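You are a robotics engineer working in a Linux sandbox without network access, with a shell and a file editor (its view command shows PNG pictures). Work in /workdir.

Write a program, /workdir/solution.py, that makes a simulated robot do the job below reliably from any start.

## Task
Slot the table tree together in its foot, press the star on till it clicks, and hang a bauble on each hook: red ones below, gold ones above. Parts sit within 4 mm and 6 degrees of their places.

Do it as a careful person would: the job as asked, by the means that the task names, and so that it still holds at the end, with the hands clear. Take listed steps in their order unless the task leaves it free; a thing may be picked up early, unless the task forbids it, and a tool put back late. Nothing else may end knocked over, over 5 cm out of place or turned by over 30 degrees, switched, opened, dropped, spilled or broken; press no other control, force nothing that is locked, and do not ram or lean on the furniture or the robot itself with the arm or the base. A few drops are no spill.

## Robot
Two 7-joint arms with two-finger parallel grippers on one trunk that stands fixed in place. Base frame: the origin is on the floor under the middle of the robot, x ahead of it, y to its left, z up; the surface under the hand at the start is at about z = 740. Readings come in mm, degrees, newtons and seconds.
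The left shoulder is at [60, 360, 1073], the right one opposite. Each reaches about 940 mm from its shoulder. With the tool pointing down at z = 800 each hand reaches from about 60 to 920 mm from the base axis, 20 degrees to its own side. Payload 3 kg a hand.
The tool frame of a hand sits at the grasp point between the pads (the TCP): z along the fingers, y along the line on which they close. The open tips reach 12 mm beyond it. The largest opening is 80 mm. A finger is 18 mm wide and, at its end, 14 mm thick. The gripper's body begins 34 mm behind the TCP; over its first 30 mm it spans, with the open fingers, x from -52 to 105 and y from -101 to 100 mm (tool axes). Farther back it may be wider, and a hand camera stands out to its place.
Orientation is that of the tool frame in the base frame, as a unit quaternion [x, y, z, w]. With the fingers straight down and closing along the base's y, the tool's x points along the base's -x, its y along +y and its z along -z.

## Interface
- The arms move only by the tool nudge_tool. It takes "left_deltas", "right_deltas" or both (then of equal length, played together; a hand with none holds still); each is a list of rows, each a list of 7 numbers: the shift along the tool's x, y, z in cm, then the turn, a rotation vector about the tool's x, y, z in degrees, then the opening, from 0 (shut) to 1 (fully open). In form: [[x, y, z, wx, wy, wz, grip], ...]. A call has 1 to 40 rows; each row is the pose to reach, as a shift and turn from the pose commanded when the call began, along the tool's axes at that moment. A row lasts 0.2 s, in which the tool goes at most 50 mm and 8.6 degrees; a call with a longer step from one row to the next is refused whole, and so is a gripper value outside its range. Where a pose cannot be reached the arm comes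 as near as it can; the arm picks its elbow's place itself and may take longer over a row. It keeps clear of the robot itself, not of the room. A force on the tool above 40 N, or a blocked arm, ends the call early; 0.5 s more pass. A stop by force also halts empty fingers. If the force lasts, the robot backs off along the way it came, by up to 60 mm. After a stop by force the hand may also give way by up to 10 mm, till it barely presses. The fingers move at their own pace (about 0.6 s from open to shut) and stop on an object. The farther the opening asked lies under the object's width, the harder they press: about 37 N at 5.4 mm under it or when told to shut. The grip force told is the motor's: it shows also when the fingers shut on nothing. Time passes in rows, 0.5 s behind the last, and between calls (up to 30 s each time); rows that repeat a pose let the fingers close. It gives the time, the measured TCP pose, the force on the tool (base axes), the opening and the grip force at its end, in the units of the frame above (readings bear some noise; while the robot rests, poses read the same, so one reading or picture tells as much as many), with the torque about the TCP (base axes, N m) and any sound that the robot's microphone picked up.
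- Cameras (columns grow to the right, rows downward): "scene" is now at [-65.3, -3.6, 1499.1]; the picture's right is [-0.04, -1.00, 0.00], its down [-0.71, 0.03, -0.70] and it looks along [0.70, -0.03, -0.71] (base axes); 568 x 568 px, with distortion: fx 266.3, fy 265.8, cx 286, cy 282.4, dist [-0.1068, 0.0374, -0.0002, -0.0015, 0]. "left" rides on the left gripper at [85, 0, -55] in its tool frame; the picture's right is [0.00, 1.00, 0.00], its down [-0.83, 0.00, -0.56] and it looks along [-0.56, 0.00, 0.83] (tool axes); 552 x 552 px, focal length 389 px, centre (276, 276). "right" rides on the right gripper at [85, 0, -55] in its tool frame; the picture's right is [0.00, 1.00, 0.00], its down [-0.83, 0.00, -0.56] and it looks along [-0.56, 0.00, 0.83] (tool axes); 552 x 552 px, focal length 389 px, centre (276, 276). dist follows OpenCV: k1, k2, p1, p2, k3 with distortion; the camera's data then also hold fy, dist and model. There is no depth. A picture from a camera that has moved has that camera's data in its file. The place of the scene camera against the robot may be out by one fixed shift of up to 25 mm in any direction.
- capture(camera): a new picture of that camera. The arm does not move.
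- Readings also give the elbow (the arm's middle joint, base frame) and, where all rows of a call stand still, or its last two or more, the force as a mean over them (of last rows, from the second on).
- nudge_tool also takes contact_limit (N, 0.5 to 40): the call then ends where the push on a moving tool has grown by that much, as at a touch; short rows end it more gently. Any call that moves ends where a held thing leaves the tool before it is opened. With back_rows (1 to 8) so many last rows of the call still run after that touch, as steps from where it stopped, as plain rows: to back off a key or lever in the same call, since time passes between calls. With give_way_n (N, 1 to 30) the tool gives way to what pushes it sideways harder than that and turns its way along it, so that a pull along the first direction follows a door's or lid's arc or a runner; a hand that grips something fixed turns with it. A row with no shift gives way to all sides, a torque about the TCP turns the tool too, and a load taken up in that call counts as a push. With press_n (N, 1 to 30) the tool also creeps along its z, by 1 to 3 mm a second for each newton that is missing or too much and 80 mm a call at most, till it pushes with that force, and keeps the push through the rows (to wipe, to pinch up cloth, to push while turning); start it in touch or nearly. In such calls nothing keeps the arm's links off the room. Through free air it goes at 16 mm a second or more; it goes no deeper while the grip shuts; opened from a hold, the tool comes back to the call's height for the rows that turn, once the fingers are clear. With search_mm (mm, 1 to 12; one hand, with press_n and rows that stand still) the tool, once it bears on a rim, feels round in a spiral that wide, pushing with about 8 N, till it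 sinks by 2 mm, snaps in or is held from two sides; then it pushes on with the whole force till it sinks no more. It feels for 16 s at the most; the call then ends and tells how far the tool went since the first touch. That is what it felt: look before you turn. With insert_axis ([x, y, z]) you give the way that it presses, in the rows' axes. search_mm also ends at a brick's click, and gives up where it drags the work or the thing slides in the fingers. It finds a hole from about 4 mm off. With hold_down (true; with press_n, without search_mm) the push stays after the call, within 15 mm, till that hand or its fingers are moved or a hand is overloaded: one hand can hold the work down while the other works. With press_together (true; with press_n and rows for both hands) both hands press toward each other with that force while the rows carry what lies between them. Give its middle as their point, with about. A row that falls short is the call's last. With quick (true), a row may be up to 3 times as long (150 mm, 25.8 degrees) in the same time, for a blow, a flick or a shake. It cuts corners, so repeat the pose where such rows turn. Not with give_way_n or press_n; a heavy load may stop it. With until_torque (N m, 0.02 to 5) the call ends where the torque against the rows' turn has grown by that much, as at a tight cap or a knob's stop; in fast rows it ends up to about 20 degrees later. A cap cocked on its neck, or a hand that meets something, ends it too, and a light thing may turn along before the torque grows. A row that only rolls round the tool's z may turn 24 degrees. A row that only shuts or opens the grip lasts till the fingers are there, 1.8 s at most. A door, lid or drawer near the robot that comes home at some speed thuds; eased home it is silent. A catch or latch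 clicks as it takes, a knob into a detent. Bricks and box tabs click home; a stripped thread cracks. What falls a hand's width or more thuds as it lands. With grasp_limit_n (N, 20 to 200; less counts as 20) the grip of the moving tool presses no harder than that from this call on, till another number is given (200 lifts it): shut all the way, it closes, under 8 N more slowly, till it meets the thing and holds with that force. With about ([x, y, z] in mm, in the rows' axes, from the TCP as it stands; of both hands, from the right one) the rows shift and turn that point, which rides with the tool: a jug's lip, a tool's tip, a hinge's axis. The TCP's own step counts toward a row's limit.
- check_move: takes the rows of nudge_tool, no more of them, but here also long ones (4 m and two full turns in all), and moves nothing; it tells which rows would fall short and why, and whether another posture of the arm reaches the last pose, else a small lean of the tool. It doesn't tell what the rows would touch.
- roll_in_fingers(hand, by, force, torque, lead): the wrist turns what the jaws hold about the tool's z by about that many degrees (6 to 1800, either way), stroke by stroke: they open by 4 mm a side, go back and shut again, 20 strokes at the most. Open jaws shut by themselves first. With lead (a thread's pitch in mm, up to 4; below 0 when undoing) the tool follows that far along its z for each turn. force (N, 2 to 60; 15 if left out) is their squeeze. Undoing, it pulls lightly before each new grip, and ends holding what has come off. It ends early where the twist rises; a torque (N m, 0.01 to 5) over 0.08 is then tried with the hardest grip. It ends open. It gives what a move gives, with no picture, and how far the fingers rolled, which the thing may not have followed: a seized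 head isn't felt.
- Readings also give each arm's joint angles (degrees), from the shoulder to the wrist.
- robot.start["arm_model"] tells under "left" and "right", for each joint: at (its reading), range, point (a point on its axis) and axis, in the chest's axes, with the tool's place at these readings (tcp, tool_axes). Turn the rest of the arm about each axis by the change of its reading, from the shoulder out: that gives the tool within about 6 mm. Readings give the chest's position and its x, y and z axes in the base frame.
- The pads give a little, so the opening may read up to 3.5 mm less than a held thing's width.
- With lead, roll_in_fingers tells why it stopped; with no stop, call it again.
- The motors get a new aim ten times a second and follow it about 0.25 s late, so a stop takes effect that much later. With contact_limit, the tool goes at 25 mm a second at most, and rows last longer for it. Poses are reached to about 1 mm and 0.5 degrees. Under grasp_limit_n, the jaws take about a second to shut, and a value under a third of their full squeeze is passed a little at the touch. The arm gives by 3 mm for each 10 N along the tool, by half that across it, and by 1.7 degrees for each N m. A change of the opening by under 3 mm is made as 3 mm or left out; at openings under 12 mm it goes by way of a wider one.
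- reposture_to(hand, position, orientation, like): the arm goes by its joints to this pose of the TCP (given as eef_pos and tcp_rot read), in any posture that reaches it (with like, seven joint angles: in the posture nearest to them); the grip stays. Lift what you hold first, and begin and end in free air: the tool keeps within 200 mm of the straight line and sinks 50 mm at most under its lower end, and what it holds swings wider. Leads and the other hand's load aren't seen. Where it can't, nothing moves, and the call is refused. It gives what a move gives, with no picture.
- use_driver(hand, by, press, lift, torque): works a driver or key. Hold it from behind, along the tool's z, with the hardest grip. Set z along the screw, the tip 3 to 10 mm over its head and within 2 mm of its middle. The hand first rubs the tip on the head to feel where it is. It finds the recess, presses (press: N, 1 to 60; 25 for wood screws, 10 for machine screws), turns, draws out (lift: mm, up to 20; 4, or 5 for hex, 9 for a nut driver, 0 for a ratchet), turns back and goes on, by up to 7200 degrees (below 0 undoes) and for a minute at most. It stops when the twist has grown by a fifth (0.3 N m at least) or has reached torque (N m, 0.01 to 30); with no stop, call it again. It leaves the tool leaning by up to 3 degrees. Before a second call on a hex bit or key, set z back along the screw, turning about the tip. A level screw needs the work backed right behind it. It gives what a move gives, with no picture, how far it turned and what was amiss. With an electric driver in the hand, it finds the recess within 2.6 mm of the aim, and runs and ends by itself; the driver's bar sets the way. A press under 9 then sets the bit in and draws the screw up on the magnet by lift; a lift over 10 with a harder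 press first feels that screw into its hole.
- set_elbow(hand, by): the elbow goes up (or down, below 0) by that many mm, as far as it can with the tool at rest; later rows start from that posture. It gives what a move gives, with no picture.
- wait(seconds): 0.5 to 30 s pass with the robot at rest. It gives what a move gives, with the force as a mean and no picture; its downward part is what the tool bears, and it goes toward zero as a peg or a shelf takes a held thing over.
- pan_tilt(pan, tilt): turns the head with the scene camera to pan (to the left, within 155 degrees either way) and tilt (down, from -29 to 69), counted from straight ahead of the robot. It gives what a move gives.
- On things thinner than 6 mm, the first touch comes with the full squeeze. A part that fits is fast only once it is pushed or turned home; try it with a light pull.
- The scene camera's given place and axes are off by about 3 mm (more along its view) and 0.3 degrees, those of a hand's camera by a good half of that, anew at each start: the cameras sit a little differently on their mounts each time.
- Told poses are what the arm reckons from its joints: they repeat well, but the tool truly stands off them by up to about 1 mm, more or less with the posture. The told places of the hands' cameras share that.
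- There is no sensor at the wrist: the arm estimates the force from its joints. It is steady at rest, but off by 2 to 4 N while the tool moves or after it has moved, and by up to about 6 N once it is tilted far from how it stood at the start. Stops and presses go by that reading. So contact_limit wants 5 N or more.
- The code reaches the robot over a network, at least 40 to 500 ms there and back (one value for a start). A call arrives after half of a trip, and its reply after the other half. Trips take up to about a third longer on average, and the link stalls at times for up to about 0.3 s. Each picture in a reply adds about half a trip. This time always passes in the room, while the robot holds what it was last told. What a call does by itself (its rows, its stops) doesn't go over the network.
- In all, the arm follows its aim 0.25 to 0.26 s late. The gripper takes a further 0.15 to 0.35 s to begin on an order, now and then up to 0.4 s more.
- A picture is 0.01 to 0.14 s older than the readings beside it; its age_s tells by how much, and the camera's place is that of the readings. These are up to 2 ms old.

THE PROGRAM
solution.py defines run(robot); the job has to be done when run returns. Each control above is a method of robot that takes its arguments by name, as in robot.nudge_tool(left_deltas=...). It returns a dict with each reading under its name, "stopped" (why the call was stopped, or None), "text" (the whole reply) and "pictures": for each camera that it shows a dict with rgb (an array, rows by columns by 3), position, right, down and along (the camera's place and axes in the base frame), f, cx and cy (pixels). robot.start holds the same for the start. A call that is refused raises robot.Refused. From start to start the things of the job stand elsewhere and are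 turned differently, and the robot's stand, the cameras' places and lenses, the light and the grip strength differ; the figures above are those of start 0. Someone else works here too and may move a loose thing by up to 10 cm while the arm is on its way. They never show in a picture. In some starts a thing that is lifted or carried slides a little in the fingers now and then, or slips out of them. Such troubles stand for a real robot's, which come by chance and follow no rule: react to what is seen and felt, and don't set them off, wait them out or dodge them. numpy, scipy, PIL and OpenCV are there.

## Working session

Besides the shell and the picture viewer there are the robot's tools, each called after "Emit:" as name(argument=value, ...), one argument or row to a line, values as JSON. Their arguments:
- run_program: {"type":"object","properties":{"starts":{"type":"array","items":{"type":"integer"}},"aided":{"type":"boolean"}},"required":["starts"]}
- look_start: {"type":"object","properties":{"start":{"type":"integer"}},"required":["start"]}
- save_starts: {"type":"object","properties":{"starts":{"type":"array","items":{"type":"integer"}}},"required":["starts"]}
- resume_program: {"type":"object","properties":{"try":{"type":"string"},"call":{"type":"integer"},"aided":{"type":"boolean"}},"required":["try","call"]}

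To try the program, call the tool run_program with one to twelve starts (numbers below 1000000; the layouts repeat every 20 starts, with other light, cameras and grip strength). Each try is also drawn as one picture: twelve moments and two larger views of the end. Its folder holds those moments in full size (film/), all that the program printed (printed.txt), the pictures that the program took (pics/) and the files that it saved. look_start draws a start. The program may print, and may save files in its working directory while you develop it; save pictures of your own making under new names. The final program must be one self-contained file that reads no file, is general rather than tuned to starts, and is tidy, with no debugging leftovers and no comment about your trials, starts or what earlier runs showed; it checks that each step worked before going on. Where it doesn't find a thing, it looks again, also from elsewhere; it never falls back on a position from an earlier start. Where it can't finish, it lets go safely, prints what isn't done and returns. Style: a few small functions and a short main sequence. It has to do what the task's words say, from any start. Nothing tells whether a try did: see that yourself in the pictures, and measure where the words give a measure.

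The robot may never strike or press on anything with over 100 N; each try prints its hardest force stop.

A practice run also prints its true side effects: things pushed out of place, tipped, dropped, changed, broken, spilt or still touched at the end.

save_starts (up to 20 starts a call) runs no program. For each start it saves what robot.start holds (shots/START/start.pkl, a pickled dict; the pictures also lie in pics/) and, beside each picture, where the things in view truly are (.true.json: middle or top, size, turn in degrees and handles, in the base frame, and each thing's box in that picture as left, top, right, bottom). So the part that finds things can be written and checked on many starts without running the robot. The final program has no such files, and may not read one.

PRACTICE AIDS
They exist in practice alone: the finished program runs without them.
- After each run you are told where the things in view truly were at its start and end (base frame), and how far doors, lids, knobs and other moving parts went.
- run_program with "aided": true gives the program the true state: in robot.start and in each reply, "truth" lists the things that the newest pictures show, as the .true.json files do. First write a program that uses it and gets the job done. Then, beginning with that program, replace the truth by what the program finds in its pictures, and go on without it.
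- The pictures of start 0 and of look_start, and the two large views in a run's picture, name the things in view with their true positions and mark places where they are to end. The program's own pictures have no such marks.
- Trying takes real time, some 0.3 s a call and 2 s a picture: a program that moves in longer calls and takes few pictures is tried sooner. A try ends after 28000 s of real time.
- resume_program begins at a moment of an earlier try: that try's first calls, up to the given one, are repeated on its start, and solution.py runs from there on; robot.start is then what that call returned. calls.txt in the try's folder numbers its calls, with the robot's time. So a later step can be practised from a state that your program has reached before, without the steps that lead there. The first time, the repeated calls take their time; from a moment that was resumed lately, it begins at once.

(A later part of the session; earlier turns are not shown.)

```bash
cd /workdir; ls runs/026_start20; cut -c1-170 runs/026_start20/log.txt | head -24; echo; cut -c1-170 runs/026_start22/log.txt | sed -n '/stand_four/,$p' | head -80
```

```text
calls.txt
film
film.png
fit11.jpg
fit13.jpg
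fit5.jpg
fit7.jpg
fit9.jpg
log.txt
pics
printed.txt
solution.py
state0.pkl
state31.pkl
state95.pkl
== survey () call 0 t 0.0
  fit1 sharpen_foot white n=1 share=1.00 [729.2 -48.5 746. ] yaw 15.9 tilt [0. 0.]
  fit2 calibrate white n=4 share=0.98 [729.9 -47.1 745.3] yaw 16.2 tilt [0. 0.] mount [ 0.8 -0.3 -1.2] [-0.18, -0.01, -0.18]
  fit3 sharpen_foot white n=1 share=0.83 [729.4 -47.  746. ] yaw 16.1 tilt [0. 0.]
  fit4 calibrate white n=4 share=0.88 [729.9 -47.5 745.5] yaw 16.1 tilt [0. 0.] mount [ 0.8 -1.1  1.8] [-0.23, -0.16, -0.01]
== stand_four () call 31 t 45.1
  fit_halves 0.70 four [836.8 200.6 743.6] yaw -131.5 tilt [ 0.2 -0.2] two [798.5 277.  743.2] yaw -131.3 tilt [ 0.4 -0.2]
  fit_halves 0.53 four [798.6 277.  743.1] yaw 48.7 tilt [-0.4  0.2] two [837.  200.8 743.6] yaw 48.7 tilt [-0.2  0.1]
  fit_halves 0.53 four [798.6 277.  743.1] yaw 48.7 tilt [-0.4  0.2] two [837.  200.7 743.6] yaw 48.7 tilt [-0.2  0.1]
  fit_halves 0.70 four [836.8 200.6 743.6] yaw -131.5 tilt [ 0.2 -0.2] two [798.5 277.  743.2] yaw -131.3 tilt [ 0.4 -0.2]
  fit_halves 0.70 four [836.8 200.6 743.6] yaw -131.4 tilt [ 0.2 -0.2] two [798.5 277.  743.2] yaw -131.3 tilt [ 0.4 -0.2]
  fit_halves 0.53 four [798.6 277.  743.1] yaw 48.7 tilt [-0.4  0.2] two [837.  200.8 743.6] yaw 48.7 tilt [-0.2  0.1]
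  fit5 take green n=1 share=0.59 [836.8 200.5 743.6] yaw -131.5 tilt [ 0.2 -0.2]
  fit6 inspect_half green n=1 share=0.94 [596.3  34.7 969.1] yaw 150.1 tilt [  0.  -14.7]
  fit7 sharpen_foot white n=1 share=0.58 [730.2 -48.3 746. ] yaw 16.1 tilt [0. 0.]
stand_four: the foot does not show
  fit8 inspect_half green n=1 share=0.94 [596.   34.  967.6] yaw 150.3 tilt [  0.  -14.6]
  fit9 sharpen_foot white n=1 share=0.57 [730.2 -48.3 746. ] yaw 16.1 tilt [0. 0.]
stand_four: the foot does not show
  fit10 inspect_half green n=1 share=0.94 [594.8  33.8 968.1] yaw 150.1 tilt [  0.1 -15. ]
  fit11 sharpen_foot white n=1 share=0.57 [730.3 -48.2 746. ] yaw 16.1 tilt [0. 0.]
stand_four: the foot does not show
  fit12 inspect_half green n=1 share=0.94 [596.3  31.8 967.4] yaw 150.2 tilt [  0.5 -14.2]
  fit13 sharpen_foot white n=1 share=0.58 [730.2 -48.4 746. ] yaw 16.1 tilt [0. 0.]

== stand_four () call 31 t 41.6
  fit_halves 0.54 four [775.  259.6 743.6] yaw 31.2 tilt [-0.1  0. ] two [789.3 174.7 743.6] yaw 31.2 tilt [-0.1  0. ]
  fit_halves 0.68 four [789.3 174.7 743.7] yaw -148.8 tilt [ 0.1 -0. ] two [775.  259.5 743.6] yaw -148.8 tilt [ 0.1 -0. ]
  fit_halves 0.54 four [775.  259.6 743.6] yaw 31.2 tilt [-0.1  0. ] two [789.3 174.7 743.6] yaw 31.2 tilt [-0.1  0. ]
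  fit_halves 0.68 four [789.3 174.7 743.7] yaw -148.8 tilt [ 0.1 -0. ] two [775.  259.5 743.6] yaw -148.8 tilt [ 0.1 -0. ]
  fit_halves 0.68 four [789.3 174.7 743.7] yaw -148.8 tilt [ 0.1 -0. ] two [775.  259.5 743.6] yaw -148.8 tilt [ 0.1 -0. ]
  fit_halves 0.54 four [775.  259.6 743.6] yaw 31.2 tilt [-0.1  0. ] two [789.3 174.7 743.6] yaw 31.2 tilt [-0.1  0. ]
  fit5 take green n=1 share=0.63 [789.5 174.4 743.8] yaw -148.8 tilt [ 0.1 -0. ]
  fit6 inspect_half green n=1 share=0.82 [568.5  83.9 959.1] yaw 149.9 tilt [  0.  -15.3]
  fit7 sharpen_foot white n=1 share=0.68 [706.4  -1.  746. ] yaw 39.3 tilt [0. 0.]
  #60 t=94.6 l 19 {'contact_limit': 6} p=[690.4, -13.0, 933.0] F=[-0.4, -0.8, 6.1] w=4.3 q=[44, 38, -10, 88, -31, 50, 95] 
== slot_two () call 62 t 98.0
  fit_halves 0.89 four [706.   -1.8 746. ] yaw -141.1 tilt [ 0.2 -0.1]
  fit_halves 0.65 two [775.2 259.4 743.7] yaw 31.2 tilt [-0.1  0. ]
  fit_halves 0.70 two [775.2 259.4 743.7] yaw -148.8 tilt [ 0.1 -0. ]
  fit_halves 0.02 two [811.2 276.6 743.8] yaw 25.4 tilt [-0.8  0. ]
  fit_halves 0.04 two [811.4 274.2 743.9] yaw -152.1 tilt [ 1.8 -0.2]
  fit_halves 0.65 two [775.2 259.4 743.7] yaw 31.2 tilt [-0.1  0. ]
  fit_halves 0.70 two [775.3 259.4 743.7] yaw -148.8 tilt [ 0.1 -0. ]
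  fit8 take green n=1 share=0.63 [775.3 259.7 743.8] yaw -148.8 tilt [ 0.1 -0. ]
  fit9 inspect_half green n=1 share=0.83 [574.7  80.3 970.3] yaw 150.1 tilt [ -0.5 -14.7]
  fit_halves 0.55 four [706.8  -2.5 744.4] yaw -141.1 tilt [-0.  -0.2]
  #97 t=156.0 l 40 {'contact_limit': 8} p=[694.9, 13.6, 1007.6] F=[-0.2, 2.1, 0.8] w=5.0 q=[58, 28, -34, 102, 49, 34, -57] 
  #98 t=161.2 l 22 {'contact_limit': 8} p=[694.7, 13.8, 942.9] F=[-1.1, 1.1, 0.9] w=5.0 q=[55, 34, -30, 103, 58, 30, -64] 
  #100 t=166.7 l 18 {'contact_limit': 6} p=[694.9, 14.5, 920.4] F=[-1.9, 1.9, 6.3] w=5.0 q=[54, 36, -28, 102, 60, 28, -66] 
== press_star () call 105 t 175.6
  fit_halves 0.50 four [707.4  -1.9 745. ] yaw -141.1 tilt [ 0.1 -0.2] two [706.7  -2.4 744.1] yaw 128.6 tilt [0.1 0.1]
  fit10 spot_star gold n=1 share=0.72 [ 537.6 -172.9  756. ] yaw -130.5 tilt [0. 0.]
  fit11 find_star gold n=2 share=0.69 [ 539.  -173.4  756. ] yaw -132.3 tilt [ 1.2 -0. ]
  fit12 take gold n=1 share=0.59 [ 539.2 -173.8  756. ] yaw 47.7 tilt [-1.2  0. ]
  fit13 line_up_star gold n=1 share=0.43 [705.9  -4.2 973.7] yaw -10.9 tilt [0. 1.]
  fit14 sight_peg green n=1 share=0.90 [707.1  -2.7 744.1] yaw -141.1 tilt [ 0.1 -0.2]
  fit15 sight_peg gold n=1 share=1.00 [712.7  -3.  969.6] yaw -10.9 tilt [ 0.  -0.1]
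  fit16 sight_peg green n=1 share=0.94 [705.8  -3.3 745.2] yaw -141.1 tilt [ 0.1 -0.2]
  fit17 sight_peg gold n=1 share=0.64 [705.8  -4.3 973.8] yaw -10.9 tilt [0. 1.]
way [  0.9  -0.1 -29.2] 1.1570006870053038
  fit18 line_up_star gold n=1 share=0.39 [707.9  -2.4 965.4] yaw -10.9 tilt [ 0. -1.]
  fit19 sight_peg green n=1 share=0.92 [706.9  -2.8 744.3] yaw -141.1 tilt [ 0.1 -0.2]
  fit20 sight_peg gold n=1 share=1.00 [713.7  -3.6 960.6] yaw -10.9 tilt [ 0.  -0.1]
  fit21 sight_peg green n=1 share=0.94 [705.8  -3.3 745.3] yaw -141.1 tilt [ 0.1 -0.2]
  fit22 sight_peg gold n=1 share=0.64 [708.   -2.4 965.4] yaw -10.9 tilt [ 0. -1.]
way [ -1.9   0.6 -19.9] -0.8412186434598896
  fit23 line_up_star gold n=1 share=0.40 [704.8  -4.2 964.2] yaw -11.3 tilt [-0.   1.2]
  fit24 sight_peg green n=1 share=0.92 [706.9  -2.8 744.1] yaw -141.1 tilt [ 0.1 -0.2]
  fit25 sight_peg gold n=1 share=1.00 [712.3  -3.  959.7] yaw -11.3 tilt [-0.  -0.1]
  fit26 sight_peg green n=1 share=0.94 [705.7  -3.3 745.3] yaw -141.1 tilt [ 0.1 -0.2]
  fit27 sight_peg gold n=1 share=0.64 [704.8  -4.4 964.3] yaw -11.3 tilt [-0.   1.2]
way [  1.9  -0.5 -19.9] 1.3415292866343442
  fit28 line_up_star gold n=1 share=0.42 [707.9  -2.9 965.6] yaw -10.8 tilt [-0.1 -0.5]
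  fit29 sight_peg green n=1 share=0.91 [707.2  -2.8 744.3] yaw -141.1 tilt [ 0.1 -0.2]
  fit30 sight_peg gold n=1 share=1.00 [713.7  -3.7 961.1] yaw -10.8 tilt [-0.1  0.3]
  fit31 sight_peg green n=1 share=0.94 [705.8  -3.3 745.3] yaw -141.1 tilt [ 0.1 -0.2]
  fit32 sight_peg gold n=1 share=0.64 [708.   -2.9 965.6] yaw -10.8 tilt [-0.1 -0.5]
way [ -1.9   0.8 -20.2] -0.8154676080549342
press_star: the star does not line up with the peg
  fit_halves 0.39 four [707.3  -1.5 745.3] yaw -141.0 tilt [ 0.1 -0.1] two [708.6  -2.1 745.7] yaw 128.5 tilt [-1.   0.7]
  fit_halves 0.45 four [707.4  -1.1 745.4] yaw -141.0 tilt [ 0.  -0.2] two [708.1  -2.2 745.8] yaw 128.4 tilt [-0.4  0.7]
press_star: the tree does not show clearly
  fit_halves 0.43 four [707.3  -1.2 745.1] yaw -140.9 tilt [0.2 0. ] two [708.3  -1.7 745.8] yaw 128.7 tilt [-1.   0.6]
  fit_halves 0.36 four [706.6  -0.7 745.4] yaw -140.5 tilt [-0.5  0. ] two [709.1  -2.3 746.4] yaw 128.3 tilt [-0.8  0.7]
press_star: the tree does not show clearly
  fit_halves 0.37 four [708.5  -1.5 746.4] yaw -141.0 tilt [0.3 0.3] two [709.1  -2.2 746.7] yaw 128.4 tilt [-0.9  0.7]
  fit_halves 0.43 four [707.9  -1.1 745.3] yaw -141.0 tilt [0.2 0.1] two [708.4  -2.  745.6] yaw 128.5 tilt [-0.6  0.7]
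press_star: the tree does not show clearly
== clear_hands () call 235 t 342.0
Not done: press the star on, hang a red bauble on the far side, hang a gold bauble on the far side, hang a red bauble on the left side, hang a gold bauble on the left sid
```

```bash
cd /workdir && ls && wc -l src/* dev/* && cat build.py && cat src/a_geometry.py src/b_vision.py
```

```text
build.py
dev
pics
runs
shots
solution.py
src
start0
tab.py
  211 src/a_geometry.py
  214 src/b_vision.py
  176 src/c_arm.py
  124 src/d_find.py
  146 src/e_tree.py
   76 src/f_star.py
  128 src/g_baubles.py
   72 src/h_main.py
   28 dev/col.py
   32 dev/ex1.py
   32 dev/ex2.py
   36 dev/ex3.py
   24 dev/ex4.py
   27 dev/ex5.py
   51 dev/ex6.py
   17 dev/ex7.py
   33 dev/geo.py
   18 dev/lay.py
   59 dev/lib0.py
   63 dev/log.py
   15 dev/main.py
   12 dev/mont.py
    7 dev/off.py
   18 dev/t1.py
    8 dev/t2.py
   18 dev/t3.py
   10 dev/t4.py
    9 dev/t5.py
 1664 total
import sys,glob
src=''.join(open(f).read() for f in sorted(glob.glob('/workdir/src/*.py')))
for f in sys.argv[1:]: src+='\n'+open(f).read()
open('/workdir/solution.py','w').write(src.rstrip()+'\n')
"""Slots the table tree together, presses its star on and hangs its six baubles.

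Lengths are in mm and angles in degrees. A pose is a 4 x 4 matrix in the base frame.
"""
import itertools

import cv2
import numpy as np
from scipy.spatial.transform import Rotation

# ---------------------------------------------------------------- geometry

X, Y, Z = np.eye(3)


def unit(v):
    return v / np.linalg.norm(v, axis=-1, keepdims=True)


def heading(angle):
    return np.array([np.cos(np.radians(angle)), np.sin(np.radians(angle)), 0.0])


def bearing(v):
    return np.degrees(np.arctan2(v[1], v[0]))


def wrap(angle, period=360):
    return (angle + period / 2) % period - period / 2


def pose(place=(0, 0, 0), turn=(0, 0, 0)):
    """The pose with this place and this rotation vector."""
    T = np.eye(4)
    T[:3, :3] = Rotation.from_rotvec(np.radians(turn)).as_matrix()
    T[:3, 3] = place
    return T


def upright(place, yaw):
    return pose(place, yaw * Z)


def place_of(T):
    return T[:3, 3]


def yaw_of(T):
    return bearing(T[:3, 0])


def turn_of(T):
    return np.degrees(Rotation.from_matrix(T[:3, :3]).as_rotvec())


def tilt_of(T):
    return np.degrees(np.arccos(np.clip(T[2, 2], -1, 1)))


def inverse(T):
    return np.linalg.inv(T)


def carry(T, points):
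    return points @ T[:3, :3].T + T[:3, 3]


def shifted(T, by):
    return pose(by) @ T


def turned(T, angle, pivot):
    """This pose, turned about the upright through the pivot."""
    return upright(pivot, angle) @ shifted(T, -pivot)


def apart(A, B):
    """Distance and angle between two poses."""
    D = inverse(A) @ B
    return np.linalg.norm(place_of(D)), np.linalg.norm(turn_of(D))


def between(start, ways, step, turn):
    """Poses from start through ways, at most step mm and turn degrees apart."""
    out = []
    for goal in ways:
        far, angle = apart(start, goal)
        D = inverse(start) @ goal
        n = int(max(1, np.ceil(far / step), np.ceil(angle / turn)))
        out += [start @ pose(place_of(D) * k / n, turn_of(D) * k / n) for k in range(1, n + 1)]
        start = goal
    return out


def tool(place, yaw, lean):
    """Tool pose that faces yaw with the camera behind, the fingers swung forward from straight down by lean."""
    return upright(place, yaw) @ pose(turn=(180 - lean) * Y)


# ---------------------------------------------------------------- the parts

class Sheet:
    """An outline in the x-z plane with a thickness along y, told from its surroundings by a colour."""

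    def __init__(self, loops, thickness, colour, spacing, face_only=False):
        self.loops = [np.insert(np.array(loop, float), 1, 0, axis=1) for loop in loops]
        self.half, self.colour, self.face_only = thickness / 2, colour, face_only
        points, along = [], []
        for loop in self.loops:
            for a, b in zip(loop, np.roll(loop, -1, axis=0)):
                n = max(1, int(np.linalg.norm(b - a) / spacing))
                points += [a + (b - a) * (k + 0.5) / n for k in range(n)]
                along += [unit(b - a)] * n
        self.points, self.along = np.array(points), np.array(along)
        self.outward = np.cross(Y, self.along)

    def edges(self, eye):
        """Points of the outline as seen from eye, with its direction and the way out of the colour."""
        side = np.full(len(self.points), np.sign(eye[1]))
        if not self.face_only:
            side[np.sum((eye - self.points) * self.outward, axis=1) > 0] *= -1
        points = self.points + np.outer(side * self.half, Y)
        facing = np.abs(unit(eye - points)[:, 1]) > (0.12 if self.face_only else 0)
        return points[facing], self.along[facing], self.outward[facing]


class Ball:
    def __init__(self, centre, radius, colour):
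        self.centre, self.radius, self.colour = np.array(centre, float), radius, colour

    def edges(self, eye):
        sight = eye - self.centre
        sine = self.radius / np.linalg.norm(sight)
        a = unit(np.cross(sight, [0.31, 0.17, 0.93]))
        b = np.cross(unit(sight), a)
        angles = np.linspace(0, 2 * np.pi, 48, endpoint=False)[:, None]
        outward = a * np.cos(angles) + b * np.sin(angles)
        points = self.centre + self.radius * (sine * unit(sight) + np.sqrt(1 - sine ** 2) * outward)
        return points, np.cross(unit(sight), outward), outward


class Tube:
    """The lower end of an upright tube, seen from above or from the side."""

    def __init__(self, radius, height, colour):
        self.radius, self.height, self.colour = radius, height, colour

    def edges(self, eye):
        wide = np.degrees(np.arccos(self.radius / np.linalg.norm(eye[:2])))
        sides = [(heading(bearing(eye) + a), z) for a in (wide, -wide) for z in np.arange(1.5, self.height, 0.7)]
        rim = [heading(bearing(eye) + a) for a in range(-50, 51, 10)]
        edges = [(self.radius * out + z * Z, Z, out) for out, z in sides]
        edges += [(self.radius * out, np.cross(Z, out), -Z) for out in rim]
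        return map(np.array, zip(*edges))


def mirrored(right, left):
    return right + [(-x, z) for x, z in reversed(left)]


def circle(radius, n):
    return [tuple(radius * heading(360 * k / n)[:2]) for k in range(n)]


def hook(tip, z):
    return [(tip, z), (tip, z + 7), (tip - 3, z + 7), (tip - 3, z + 4), (tip - 11, z + 4), (tip - 11, z + 7)]


# A half's frame lies under the middle of its trunk, with x toward its hooks.
TRUNK, CROWN = [(20.5, 0), (22, 2), (22, 66)], [(18, 166), (34, 166), (7, 200)]
HOOKED = TRUNK + hook(83.5, 66) + [(57.8, 73), (26, 126)] + hook(69.5, 126) + [(42.75, 133)] + CROWN
PLAIN = TRUNK + [(62, 66), (26, 126), (48, 126)] + CROWN
TOP_SLOT, LOW_SLOT = [(4.8, 200), (2.8, 196), (2.8, 100)], [(2.8, 100), (2.8, 4), (4.8, 0)]
PEG = [(2.5, 200), (2.5, 211), (1.5, 212)]
FOUR = Sheet([mirrored(HOOKED + TOP_SLOT, HOOKED + TOP_SLOT)], 5, 'green', 3, True)
TWO = Sheet([mirrored(LOW_SLOT + HOOKED + PEG, LOW_SLOT + PLAIN + PEG)], 5, 'green', 3, True)
NOTCH = {'red': np.array([76.5, 0, 70]), 'gold': np.array([62.5, 0, 130])}
TREE_TOP, PEG_TOP = 200, 212

# The rack's frame lies under its middle, level with the floor of its slots.
RACK_HALF, RACK_DEPTH = np.array([105, 85]), 12
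IN_RACK = {FOUR: pose((16, 40, 0)), TWO: pose((-16, -40, 0))}
IN_FOOT = {FOUR: pose(), TWO: pose(turn=-90 * Z)}

# The foot's frame lies in the middle of its cross, level with the floor of its slots.
FOOT_HALF, FOOT_DEPTH = 50, 15
CROSS = [(2.75, -22.5), (2.75, -2.75), (22.5, -2.75), (22.5, 2.75), (2.75, 2.75), (2.75, 22.5)]
FOOT_TOP = Sheet([mirrored([(50, -50), (50, 50)], [(50, -50), (50, 50)]), mirrored(CROSS, CROSS)[::-1]],
                 0, 'white', 2.5, True)

# The star's frame lies under its socket; a bauble's lies in its ball, with x along its ring's axis.
STAR_POINTS = [tuple((10.8 if k % 2 == 0 else 24) * heading(36 * k - 90)[:2] + (0, 34)) for k in range(10)]
STAR, SOCKET = Sheet([STAR_POINTS], 8, 'gold', 2), Tube(7, 11, 'gold')
RING = Sheet([circle(10, 32), circle(7.5, 24)[::-1]], 3, 'gold', 3)
RING_HOLE, BALL_DROP, BALL_RADIUS = 7.5, 23.3, 12.8
BALLS = {colour: Ball((0, 0, 0), BALL_RADIUS, colour) for colour in NOTCH}

# A model is a list of shapes, each with its pose in the thing's frame.
FOOT_MODEL = [(FOOT_TOP, pose((0, 0, FOOT_DEPTH), 90 * X))]
TABLE_Z = 740
RACK_Z, FOOT_Z, BALL_Z, STAR_Z = TABLE_Z + 4, TABLE_Z + 6, TABLE_Z + 26, TABLE_Z + 16


def model(*shapes):
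    return [(shape, pose()) for shape in shapes]


def bauble_model(colour):
    return [(BALLS[colour], pose()), (RING, pose(BALL_DROP * Z, 90 * Z))]


# ---------------------------------------------------------------- vision

CONTRAST = {'green': 0.10, 'white': 0.10, 'gold': 0.08, 'red': 0.15}


class View:
    """A picture, its camera and a map for each colour of the parts."""

    def __init__(self, picture, mount=None):
        axes = Rotation.from_matrix(np.transpose([picture[k] for k in ('right', 'down', 'along')]))
        self.told = pose(picture['position'], np.degrees(axes.as_rotvec()))
        self.pose = self.told if mount is None else self.told @ mount
        self.focal = np.array([picture['f'], picture.get('fy', picture['f'])])
        self.centre = np.array([picture['cx'], picture['cy']]) - 0.5
        self.dist = np.array(picture.get('dist', np.zeros(5)), float)
        rgb = cv2.GaussianBlur(np.asarray(picture['rgb'], np.float32), (0, 0), 0.6)
        r, g, b = cv2.split(np.log(rgb + 8))
        self.maps = {'green': -rgb[..., 0] / 128, 'white': rgb[..., 2] / 128,
                     'red': r - g, 'gold': g - b - 0.6 * (r - g)}
        self.masks = {'green': (r - g < -0.13) & (g - b > 0.13),
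                      'white': (np.abs(r - b) < 0.3) & (rgb[..., 2] > 60),
                      'red': r - g > 0.62, 'gold': (self.maps['gold'] > 0.39) & (r - g > -0.05)}
        self.blind = np.zeros(rgb.shape[:2], np.uint8)

    def project(self, points, camera=None):
        camera = self.pose if camera is None else camera
        p = (points - place_of(camera)) @ camera[:3, :3]
        x, y = np.moveaxis(p[..., :2] / np.maximum(p[..., 2:], 5), -1, 0)
        if self.dist.any():
            k1, k2, p1, p2, k3 = self.dist
            s = np.minimum(x * x + y * y, 3)
            g = 1 + s * (k1 + s * (k2 + s * k3))
            x, y = x * g + 2 * p1 * x * y + p2 * (s + 2 * x * x), y * g + p1 * (s + 2 * y * y) + 2 * p2 * x * y
        return np.stack([x, y], axis=-1) * self.focal + self.centre

    def at_height(self, pixel, z):
        """The point at height z that shows at this pixel."""
        xy = (np.array(pixel, float) - self.centre) / self.focal
        xy = cv2.undistortPoints(xy.reshape(1, 1, 2), np.eye(3), self.dist).ravel()
        ray = self.pose[:3, :3] @ np.append(xy, 1)
        return place_of(self.pose) + ray * (z - self.pose[2, 3]) / min(ray[2], -1e-3)

    def scale(self, point):
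        """Pixels per mm at this point."""
        return self.focal[0] / max((point - place_of(self.pose)) @ self.pose[:3, 2], 20)

    def silhouette(self, sheet, T):
        mask = np.zeros_like(self.blind)
        front, back = (self.project(carry(T, sheet.loops[0] + side * sheet.half * Y)) for side in (1, -1))
        for polygon in (front, back, (front + back) / 2):
            cv2.fillPoly(mask, [np.int32(polygon.round())], 1)
        return mask

    def hide(self, points):
        """Marks the convex hull of these points as covered."""
        cv2.fillPoly(self.blind, [cv2.convexHull(np.int32(self.project(points)))], 1)


def sample(image, pixels, border=0.0):
    pixels = np.float32(pixels)
    grid = pixels.reshape(len(pixels), -1, 2)
    values = cv2.remap(np.float32(image), grid[..., 0], grid[..., 1], cv2.INTER_LINEAR, borderValue=border)
    return values.reshape(pixels.shape[:-1])


def in_sight(view, points, covers):
    """Which points lie in the picture, free of the fingers, of the table and of the covering sheets."""
    pixels = view.project(points)
    free = sample(view.blind, pixels, 1.0) == 0
    free &= np.all((pixels > 3) & (pixels < np.array(view.blind.shape[::-1]) - 4), axis=1)
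    for sheet, T in covers:
        eye, y = carry(inverse(T), place_of(view.pose))[1], carry(inverse(T), points)[:, 1]
        behind = (y * eye < 0) | (np.abs(y) < 8) | (abs(eye) < 8)
        free &= ~(behind & (sample(cv2.dilate(view.silhouette(sheet, T), np.ones((7, 7))), pixels) > 0))
    return free


def trace(view, shapes, T, reach, covers, floor):
    """Looks for the model's edges within reach (mm) of where pose T puts them.

    Gives the model's points, the edge normals in the picture, and how far along these the edge lies (or NaN).
    """
    found = [(np.zeros((0, 3)), np.zeros((0, 2)), np.zeros(0))]
    for shape, local in shapes:
        S = T @ local
        points, along, outward = shape.edges(carry(inverse(S), place_of(view.pose)))
        if not len(points):
            continue
        keep = in_sight(view, carry(S, points), covers) & (carry(S, points)[:, 2] > floor)
        if not keep.any():
            continue
        points, along, outward = points[keep], along[keep], outward[keep]
        pixels = view.project(carry(S, points))
        tangent = unit(view.project(carry(S, points + 0.1 * along)) - pixels + 1e-9)
        normal = tangent[:, ::-1] * (1, -1)
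        normal *= np.sign(np.sum((view.project(carry(S, points + 0.1 * outward)) - pixels) * normal, 1))[:, None]
        span = np.ceil(max(reach * view.scale(place_of(S)), 2))
        steps = np.arange(-span - 2.5, span + 3, 0.5)
        line = pixels[:, None] + steps[:, None] * normal[:, None]
        values = sum(sample(view.maps[shape.colour], line + k * tangent[:, None], np.nan) for k in (-1, 0, 1)) / 3
        drop = np.nan_to_num(values[:, :-4] - values[:, 4:])
        inside = sum(sample(view.masks[shape.colour], line[:, 3:-3] - k * normal[:, None]) for k in (1, 2, 3)) > 0.4
        steps, peak = steps[3:-3], drop[:, 1:-1]
        good = (peak >= drop[:, :-2]) & (peak > drop[:, 2:]) & (peak > CONTRAST[shape.colour]) & inside
        rows, best = np.arange(len(peak)), np.argmax(good * peak / (1 + (steps / span) ** 2), axis=1)
        a, b, c = (drop[rows, best + k] for k in range(3))
        offset = steps[best] + 0.25 * (a - c) / np.minimum(a - 2 * b + c, -1e-9)
        found.append((carry(local, points), normal,
                      np.where(good[rows, best], np.sum(pixels * normal, axis=1) + offset, np.nan)))
    return [np.concatenate(column) for column in zip(*found)]


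def fit(views, shapes, guess, spread, reach, covers=(), floor=TABLE_Z, mount_spread=(0,) * 6):
    """Refines a pose on the edges in the views. Spreads tell how far each of its six parts may be off.

    Gives the pose, the share of the edges in sight that agree with it, and the mount of the views' camera.
    """
    spread, x = np.array([*spread, *mount_spread], float), np.zeros(12)
    free = np.flatnonzero(spread)
    cameras = [view.pose for view in views]

    def poses(x):
        v = x * spread
        return guess @ pose(v[:3], v[3:6]), pose(v[6:9], v[9:])

    def misses(x):
        T, mount = poses(x)
        return np.concatenate([np.sum(view.project(carry(T, points), camera @ mount) * normal, axis=1) - edge
                               for view, camera, (points, normal, edge) in zip(views, cameras, traces)])

    for share in (1, 0.7, 0.4, 0.2, 0.1):
        traces = [trace(view, shapes, poses(x)[0], reach * share, covers, floor) for view in views]
        softness = max(0.5, 0.3 * reach * share * views[0].scale(place_of(guess)))
        for _ in range(4):
            miss = misses(x)
            seen = np.isfinite(miss)
            slope = np.array([(misses(x + 1e-3 * np.eye(12)[k]) - miss)[seen] * 1e3 for k in free])
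            weighted = slope / (1 + (miss[seen] / softness) ** 2) ** 2
            x[free] -= np.linalg.solve(weighted @ slope.T + np.eye(len(free)), weighted @ miss[seen] + x[free])
        for view, camera in zip(views, cameras):
            view.pose = camera @ poses(x)[1]
    agree = np.abs(misses(x)) < max(1.2, 0.7 * views[-1].scale(place_of(guess)))
    return poses(x)[0], agree.sum() / max(len(agree), 25), inverse(views[0].told) @ views[0].pose


def blobs(view, colour, z):
    """Patches of a colour near the robot: their place if they lie at height z, and their area in square mm."""
    _, _, stats, centres = cv2.connectedComponentsWithStats(np.uint8(view.masks[colour]) & (1 - view.blind))
    found = [(view.at_height(centre, z), area) for centre, area in zip(centres[1:], stats[1:, 4]) if area >= 5]
    return [(p, area / view.scale(p) ** 2) for p, area in found if 200 < p[0] and np.hypot(*p[:2]) < 1150]


def level_grid(z, cell):
    return np.stack(np.meshgrid(np.arange(250, 1100, cell), np.arange(-550, 550, cell), z), axis=-1)[:, :, 0]


def spot_balls(view, colour):
    """Rough centres of the balls of this colour that lie about on the table."""
    grid = level_grid(BALL_Z, 2)
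    disc = cv2.getStructuringElement(cv2.MORPH_ELLIPSE, (15, 15))
    filled = cv2.filter2D(sample(view.masks[colour] > view.blind, view.project(grid)), -1, disc / disc.sum())
    filled = cv2.GaussianBlur(filled, (0, 0), 1.5)
    return list(grid[(filled > 0.45) & (filled == cv2.dilate(filled, disc))])


def spot_foot(view):
    """Rough pose of the foot, a white square with a dark cross, and how well it matches."""
    cell = 2.5
    grid = level_grid(FOOT_Z + FOOT_DEPTH, cell)
    pixels = view.project(grid)
    seen = sample(1 - view.blind, pixels) > 0.99
    light = sample(view.maps['white'], pixels) * seen
    white = sample(view.masks['white'], pixels) * seen
    plan = np.stack(np.meshgrid(*[np.arange(-32, 33) * cell] * 2, 0), axis=-1)[:, :, 0]
    best = (0, None)
    for yaw in range(0, 90, 5):
        far, near = (f(np.abs(carry(upright((0, 0, 0), -yaw), plan)[..., :2]), axis=-1) for f in (np.max, np.min))
        square = cv2.GaussianBlur(np.float32(far < FOOT_HALF), (0, 0), 1)
        cross = cv2.GaussianBlur(np.float32((far < 22.5) & (near < 2.75)), (0, 0), 1)[20:-20, 20:-20]
        score = cv2.matchTemplate(light, -cross, cv2.TM_CCOEFF_NORMED)[20:-20, 20:-20].clip(0)
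        score *= cv2.matchTemplate(light + 0.5 * white, square, cv2.TM_CCOEFF_NORMED).clip(0)
        row, column = np.unravel_index(np.argmax(score), score.shape)
        if score[row, column] > best[0]:
            best = (score[row, column], upright(grid[row + 32, column + 32] - FOOT_DEPTH * Z, yaw))
    return best[1], best[0]


def spot_sheets(view, seats, z, middle):
    """Rough poses of upright sheets that stand in these seats at height z, from their colour: the likeliest first."""
    colour = next(iter(seats)).colour
    mask = np.uint8(view.masks[colour]) & (1 - view.blind)

    def overlap(x, y, yaw):
        drawn = sum(view.silhouette(sheet, upright((x, y, z), yaw) @ seat) for sheet, seat in seats.items()) > 0
        left, top, width, height = cv2.boundingRect(np.uint8(drawn))
        rim = max(width, height) // 8
        box = np.s_[max(top - rim, 0):top + height + rim, max(left - rim, 0):left + width + rim]
        return np.count_nonzero(drawn[box] & mask[box]) / (np.count_nonzero((drawn[box] | mask[box]) > view.blind[box]) + 50)

    def climb(at):
        score, at = overlap(*at), np.array(at)
        for step in (1, 0.5, 0.25, 0.1):
            moves = step * np.vstack([np.eye(3), -np.eye(3)]) * (middle / 6, middle / 6, 16)
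            while (best := max((overlap(*(at + move)), tuple(at + move)) for move in moves))[0] > score:
                score, at = best[0], np.array(best[1])
        return score, tuple(at)

    patches = sorted(blobs(view, colour, z + middle), key=lambda blob: -blob[1])[:4]
    seeds = [(*(p + middle / 3 * move)[:2], yaw) for p, _ in patches for yaw in range(0, 360, 20)
             for move in (0 * X, X, -X, Y, -Y)]
    found = sorted(map(climb, sorted(seeds, key=lambda seed: -overlap(*seed))[:8]), reverse=True)
    return [upright((x, y, z), yaw) for score, (x, y, yaw) in found if score > 0.45]
```

```bash
cd /workdir && cat src/c_arm.py src/d_find.py
```

```text
# ---------------------------------------------------------------- the arms

CLEAR_Z, LOW_Z = TABLE_Z + 290, TABLE_Z + 130
PLAIN_POSTURE = [0, -45, 0, 160, 0, 55, 10]
CAMERA_TILT = 34.3
CAMERA = pose((85, 0, -55), -CAMERA_TILT * Y) @ pose(turn=90 * Z)
FINGER = np.array([(x, y, z) for x in (-11, 11) for y, z in ((-2, 14), (17, 14), (-2, -34), (32, -15), (32, -34))])

# Opposite corners of the boxes that hold the gripper's body, its camera, the box across from that, and the wrist.
HAND = np.array([((-21, -102, -100), (21, 102, -34)), ((21, -15, -85), (105, 15, -48)),
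                 ((-52, -12, -80), (-21, 12, -46)), ((-42, -42, -272), (42, 42, -100))])
HAND_EDGES = np.array([corner for low, high in HAND for corner in itertools.product(
    (low[0], high[0]), (low[1], high[1]), np.linspace(low[2], high[2], 5))])

# The way to the wall behind the table, and how far the hand may go that way at each height: reels and a shelf stand out.
WALL, WALL_LIMIT = heading(-44), ((1055, 1095, 1320, 1390), (750, 645, 645, 500))


def wall_gap(T):
    points = carry(T, HAND_EDGES)
    return np.min(np.interp(points[:, 2], *WALL_LIMIT) - points @ WALL)


def off_wall(T):
    return shifted(T, min(wall_gap(T), 0) * WALL)


def hand_gap(T, points):
    """How far the hand at this pose stays from the points, its fingers aside."""
    local = carry(inverse(T), np.reshape(points, (-1, 1, 3)))
    return np.linalg.norm(local - np.clip(local, HAND[:, 0], HAND[:, 1]), axis=-1).min(initial=1000)


class Trouble(Exception):
    """A step did not work."""


def require(condition, message):
    if not condition:
        raise Trouble(message)


class Arm:
    """One arm with its hand camera. While it carries a thing, held is that thing's pose in the tool's frame."""

    def __init__(self, robot, side):
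        self.robot, self.side = robot, side
        sign = 1 if side == 'left' else -1
        self.shoulder, self.middle_yaw = np.array([60, 360 * sign, 1073]), -75 * sign
        self.rest = tool((370, 310 * sign, 1050), 0, 10)
        self.mount, self.opening, self.held, self.heard = pose(), 80, None, ''
        self.read(robot.start)

    def read(self, reply):
        turn = Rotation.from_quat(reply[self.side + '_tcp_rot']).as_rotvec()
        self.pose = pose(reply[self.side + '_eef_pos'], np.degrees(turn))
        self.width, self.joints = reply[self.side + '_gripper_width'], reply[self.side + '_joint angles']
        self.heard += ''.join(line for line in reply['text'].splitlines() if line.startswith('heard'))
        if self.width < 1.5:
            self.held = None
        return reply.get('stopped')

    def rows(self, poses):
        steps = [inverse(self.pose) @ T for T in poses]
        return {self.side + '_deltas': [[*(place_of(D) / 10).tolist(), *turn_of(D).tolist(), self.opening / 80]
                                        for D in steps]}

    def push(self, *ways, step=40, turn=8, stay=0, **options):
        """Goes through these poses, or as far as it gets. Tells why it was stopped, if it was."""
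        poses = between(self.pose, ways, step, turn) + [ways[-1]] * stay
        for first in range(0, len(poses), 40):
            if stopped := self.read(self.robot.nudge_tool(**self.rows(poses[first:first + 40]), **options)):
                return stopped

    def move(self, *ways, **options):
        """Goes through these poses in free air."""
        stopped = self.push(*ways, **options)
        if not stopped and apart(self.pose, ways[-1])[0] > 3:
            stopped = self.push(ways[-1], stay=1)
        far, angle = apart(self.pose, ways[-1])
        require(not stopped, stopped)
        require(far < 4 and angle < 2, f'the {self.side} hand did not get where it should')

    def jaws(self, opening):
        self.opening = opening
        self.push(self.pose, stay=3)

    def slack(self, T):
        """By how many mm this tool pose lies within the arm's stretch."""
        x, y, z = carry(inverse(T), self.shoulder) + 207 * Z
        return 719 - np.hypot(z, np.hypot(x, y) - 88)

    def roll(self, T):
        """How far this tool pose is turned from the middle of the wrist's range."""
        return wrap(bearing(T[:3, 1]) - 90 - self.middle_yaw)

    def facing(self, T):
        return bearing(place_of(T) - self.shoulder)

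    def within_reach(self, T):
        """This pose, drawn toward the shoulder and off the wall as far as need be."""
        while self.slack(T) < 15:
            T = shifted(T, 5 * unit(self.shoulder - place_of(T)))
        return off_wall(T)

    def route(self, goal, height=None):
        """Poses that lead to the goal clear of the wall, by way of this height or of one that clears the tree."""
        hanging = 0 if self.held is None else np.linalg.norm(place_of(self.held))
        height = height or max(CLEAR_Z, FOOT_Z + PEG_TOP + 12 + hanging)
        a, b = (self.within_reach(shifted(T, (height - T[2, 3]) * Z)) if T[2, 3] < height else T
                for T in (self.pose, goal))
        middle = tool((place_of(a) + place_of(b)) / 2, self.middle_yaw + (self.roll(a) + self.roll(b)) / 2, 0)
        ways = [a, self.within_reach(middle), b] if abs(self.roll(a) - self.roll(b)) > 140 else [a, b]
        return [off_wall(T) for T in between(self.pose, [*ways, goal], 38, 7.5)]

    def can_follow(self, poses):
        poses = poses[::-1][::len(poses) // 40 + 1][::-1]
        return 'every row is in reach' in self.robot.check_move(**self.rows(poses))['text']

    def can_reach(self, *ways):
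        return (min(min(self.slack(T) - 8, wall_gap(T)) for T in ways) > 0
                and self.can_follow(self.route(ways[0]) + list(ways[1:])))

    def go_home(self):
        """Goes to the rest pose and untwists the arm there."""
        path = self.route(self.rest)
        if not self.can_follow(path):
            path = self.route(shifted(self.pose, place_of(self.rest) - place_of(self.pose)))
        stopped = self.push(*path)
        require(not stopped, stopped)
        if apart(self.pose, self.rest)[1] > 5 or np.abs(np.subtract(self.joints, PLAIN_POSTURE)).max() > 35:
            stopped = self.read(self.robot.reposture_to(
                hand=self.side, position=place_of(self.rest).tolist(), like=PLAIN_POSTURE,
                orientation=Rotation.from_matrix(self.rest[:3, :3]).as_quat().tolist()))
            require(not stopped, stopped)

    def travel(self, goal, height=None, then=(), **options):
        """Goes to a pose by way of this height, in a posture from which it can go on through further poses."""
        if not self.can_follow([*self.route(goal, height), *then]):
            self.go_home()
        self.move(*self.route(goal, height), stay=1, **options)

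    def look(self):
        view = View(self.robot.capture(camera=self.side)['pictures'][self.side], self.mount)
        for side in (1, -1):
            view.hide(carry(self.pose, (FINGER + self.width / 2 * Y) * (1, side, 1)))
        return view

    def look_at(self, target, distance, yaw, dip, height=None):
        """A view of the target from this distance, facing yaw and looking down by dip."""
        T = tool((0, 0, 0), yaw, 90 - CAMERA_TILT - dip)
        self.opening = 80 if self.held is None else 0
        self.travel(self.within_reach(shifted(T, target - carry(T @ CAMERA, distance * Z))), height)
        return self.look()

    def take(self, thing, shapes, grasp, opening, width, height=None, then=()):
        """Makes sure from close by that a thing is at this pose, comes in along the fingers and shuts them on it."""
        aside = 20 * np.sign(wrap(self.facing(thing) - self.middle_yaw) - self.roll(thing @ grasp))
        peek = turned(thing @ grasp @ pose(-60 * Z), aside, place_of(thing))
        self.opening = opening
        self.travel(self.within_reach(peek), height, [thing @ grasp @ pose(-45 * Z), thing @ grasp, *then])
        seen, share, _ = fit([self.look()], shapes, thing, (0.3, 0.3, 0.3, 0, 0, 0), 4)
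        require(share > 0.35 and apart(seen, thing)[0] < 4, 'it is no longer where it was seen')
        self.move(thing @ grasp @ pose(-45 * Z), thing @ grasp, step=12)
        self.jaws(0)
        if not width - 3.5 < self.width < width + 1.5:
            self.let_go(opening)
            raise Trouble('the grasp missed')
        self.held = inverse(self.pose) @ thing

    def let_go(self, opening, away=None):
        self.jaws(opening)
        self.held = None
        self.move(self.pose @ pose(-45 * Z) if away is None else shifted(self.pose, away), step=15)


# ---------------------------------------------------------------- finding things

SWEEP = [np.array([x, y, TABLE_Z]) for x, y in ((720, 30), (820, 230), (520, -160), (600, 200), (660, -220))]


def seek(arm, spot, near, name, height=None):
    """Looks for a thing where it is expected, then all over the table. Gives what was spotted and the view."""
    for target, distance, by in [(p, 350, height) for p in near] + [(p, 480, None) for p in SWEEP]:
        view = arm.look_at(target, distance, arm.facing(pose(target)), 55, by)
        found = spot(view)
        if found is not None:
            return found, view
    raise Trouble(f'the {name} is nowhere to be seen')


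def sharpen_foot(view):
    foot, score = spot_foot(view)
    if score > 0.2:
        foot, share, _ = fit([view], FOOT_MODEL, foot, (8, 8, 0, 0, 0, 5), 8)
        if share > 0.6:
            return foot


def calibrate(arm, near):
    """Works out how the hand camera sits on its mount from views all round the foot. Gives the foot's pose."""
    foot, view = seek(arm, sharpen_foot, near, 'foot')
    views = [view] + [arm.look_at(place_of(foot), distance, arm.facing(foot) + turn, dip)
                      for distance, turn, dip in ((320, -40, 60), (380, 0, 38), (320, 40, 60))]
    foot, share, mount = fit(views, FOOT_MODEL, foot, (5, 5, 1, 0, 0, 3), 8, mount_spread=(2, 2, 2, 0.3, 0.3, 0.3))
    require(share > 0.8, 'the views of the foot do not agree')
    arm.mount = mount
    return foot


def fit_halves(views, poses):
    """Refines the poses of halves that may cover each other. Gives them with the share of their edges found."""
    poses, shares = dict(poses), {}
    for half in list(poses) * len(poses):
        covers = [(other, T) for other, T in poses.items() if other is not half]
        poses[half], shares[half], _ = fit(views, model(half), poses[half], (5, 5, 3, 3, 1, 3), 8, covers, FOOT_Z + 18)
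    return poses, min(shares.values())


def side_views(arm, base):
    return [arm.look_at(carry(base, 100 * Z), 340, arm.facing(base) + aside, 35) for aside in (30, -30)]


def find_in_rack(arm, seats, near, foot):
    """Poses of halves that stand together in these seats, away from the foot."""
    def spot(view):
        return next((T for T in spot_sheets(view, seats, RACK_Z, 105) if apart(T, foot)[0] > 70), None)

    holder, view = seek(arm, spot, [p + 60 * Z for p in near], 'tree half')
    views = [view] + side_views(arm, holder)
    guesses = [T for T in map(spot, views) if T is not None and apart(T, holder)[0] < 60]
    tried = [fit_halves(views, {half: T @ pose(turn=turn * Z) @ seat for half, seat in seats.items()})
             for T in guesses for turn in (0, 180)]
    poses, share = max(tried, key=lambda fitted: fitted[1])
    require(share > 0.45, 'the tree halves do not show clearly')
    return poses


def spot_tree(view, tree):
    """Rough poses of the halves in the foot, after a move from these poses."""
    base = tree[FOUR]
    seats = {half: inverse(base) @ T for half, T in tree.items()}
    for T in spot_sheets(view, seats, FOOT_Z, 105):
        if apart(T, base)[0] < 130:
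            moved = upright(place_of(T), yaw_of(base) + wrap(yaw_of(T) - yaw_of(base), 180 / len(tree)))
            return {half: moved @ seat for half, seat in seats.items()}


def find_tree(arm, tree):
    """Poses of the halves that stand in the foot, given their last known ones."""
    poses, share = fit_halves(side_views(arm, tree[FOUR]), tree)
    if share < 0.45:
        tree, view = seek(arm, lambda view: spot_tree(view, tree), [carry(tree[FOUR], 60 * Z)], 'tree')
        poses, share = fit_halves([view] + side_views(arm, tree[FOUR]), tree)
    require(share > 0.45, 'the tree does not show clearly')
    require(all(abs(T[2, 3] - FOOT_Z) < 3 and tilt_of(T) < 4 for T in poses.values()), 'a half is not home')
    return poses


def spot_star(view):
    for star in spot_sheets(view, {STAR: pose()}, STAR_Z, 30):
        star, share, _ = fit([view], model(STAR), star, (4, 4, 0, 0, 0, 10), 4)
        if share > 0.55:
            return star


def find_star(arm, near):
    star, view = seek(arm, spot_star, near, 'star')
    views = [view, arm.look_at(carry(star, 30 * Z), 190, wrap(yaw_of(star) + 110, 180) + 10, 50)]
    star, share, _ = fit(views, model(STAR), star, (4, 4, 2, 2, 2, 6), 4)
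    require(share > 0.5, 'the star does not show clearly')
    return star


def spot_baubles(view):
    """The baubles in this view that stand on their board, each as its colour and its pose."""
    found = []
    for colour in NOTCH:
        for centre in spot_balls(view, colour):
            ball, share, _ = fit([view], model(BALLS[colour]), pose(centre), (4, 4, 1, 0, 0, 0), 5)
            if share > 0.4:
                rings = [fit([view], bauble_model(colour)[1:], ball @ pose(turn=yaw * Z), (0, 0, 0, 3, 3, 12), 3)
                         for yaw in range(-90, 90, 20)]
                bauble, share, _ = max(rings, key=lambda ring: ring[1])
                if share > 0.4:
                    found.append((colour, bauble))
    return found


def find_baubles(arm, colour, near, hanging):
    """The baubles in a view that shows one of this colour, apart from those that hang at the given poses."""
    def spot(view):
        for T in hanging:
            view.hide(carry(T, np.array(list(itertools.product((-14, 14), (-14, 14), (-14, 34))))))
        found = spot_baubles(view)
        return found if colour in dict(found) else None

    return seek(arm, spot, near, colour + ' bauble', LOW_Z)[0]
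```

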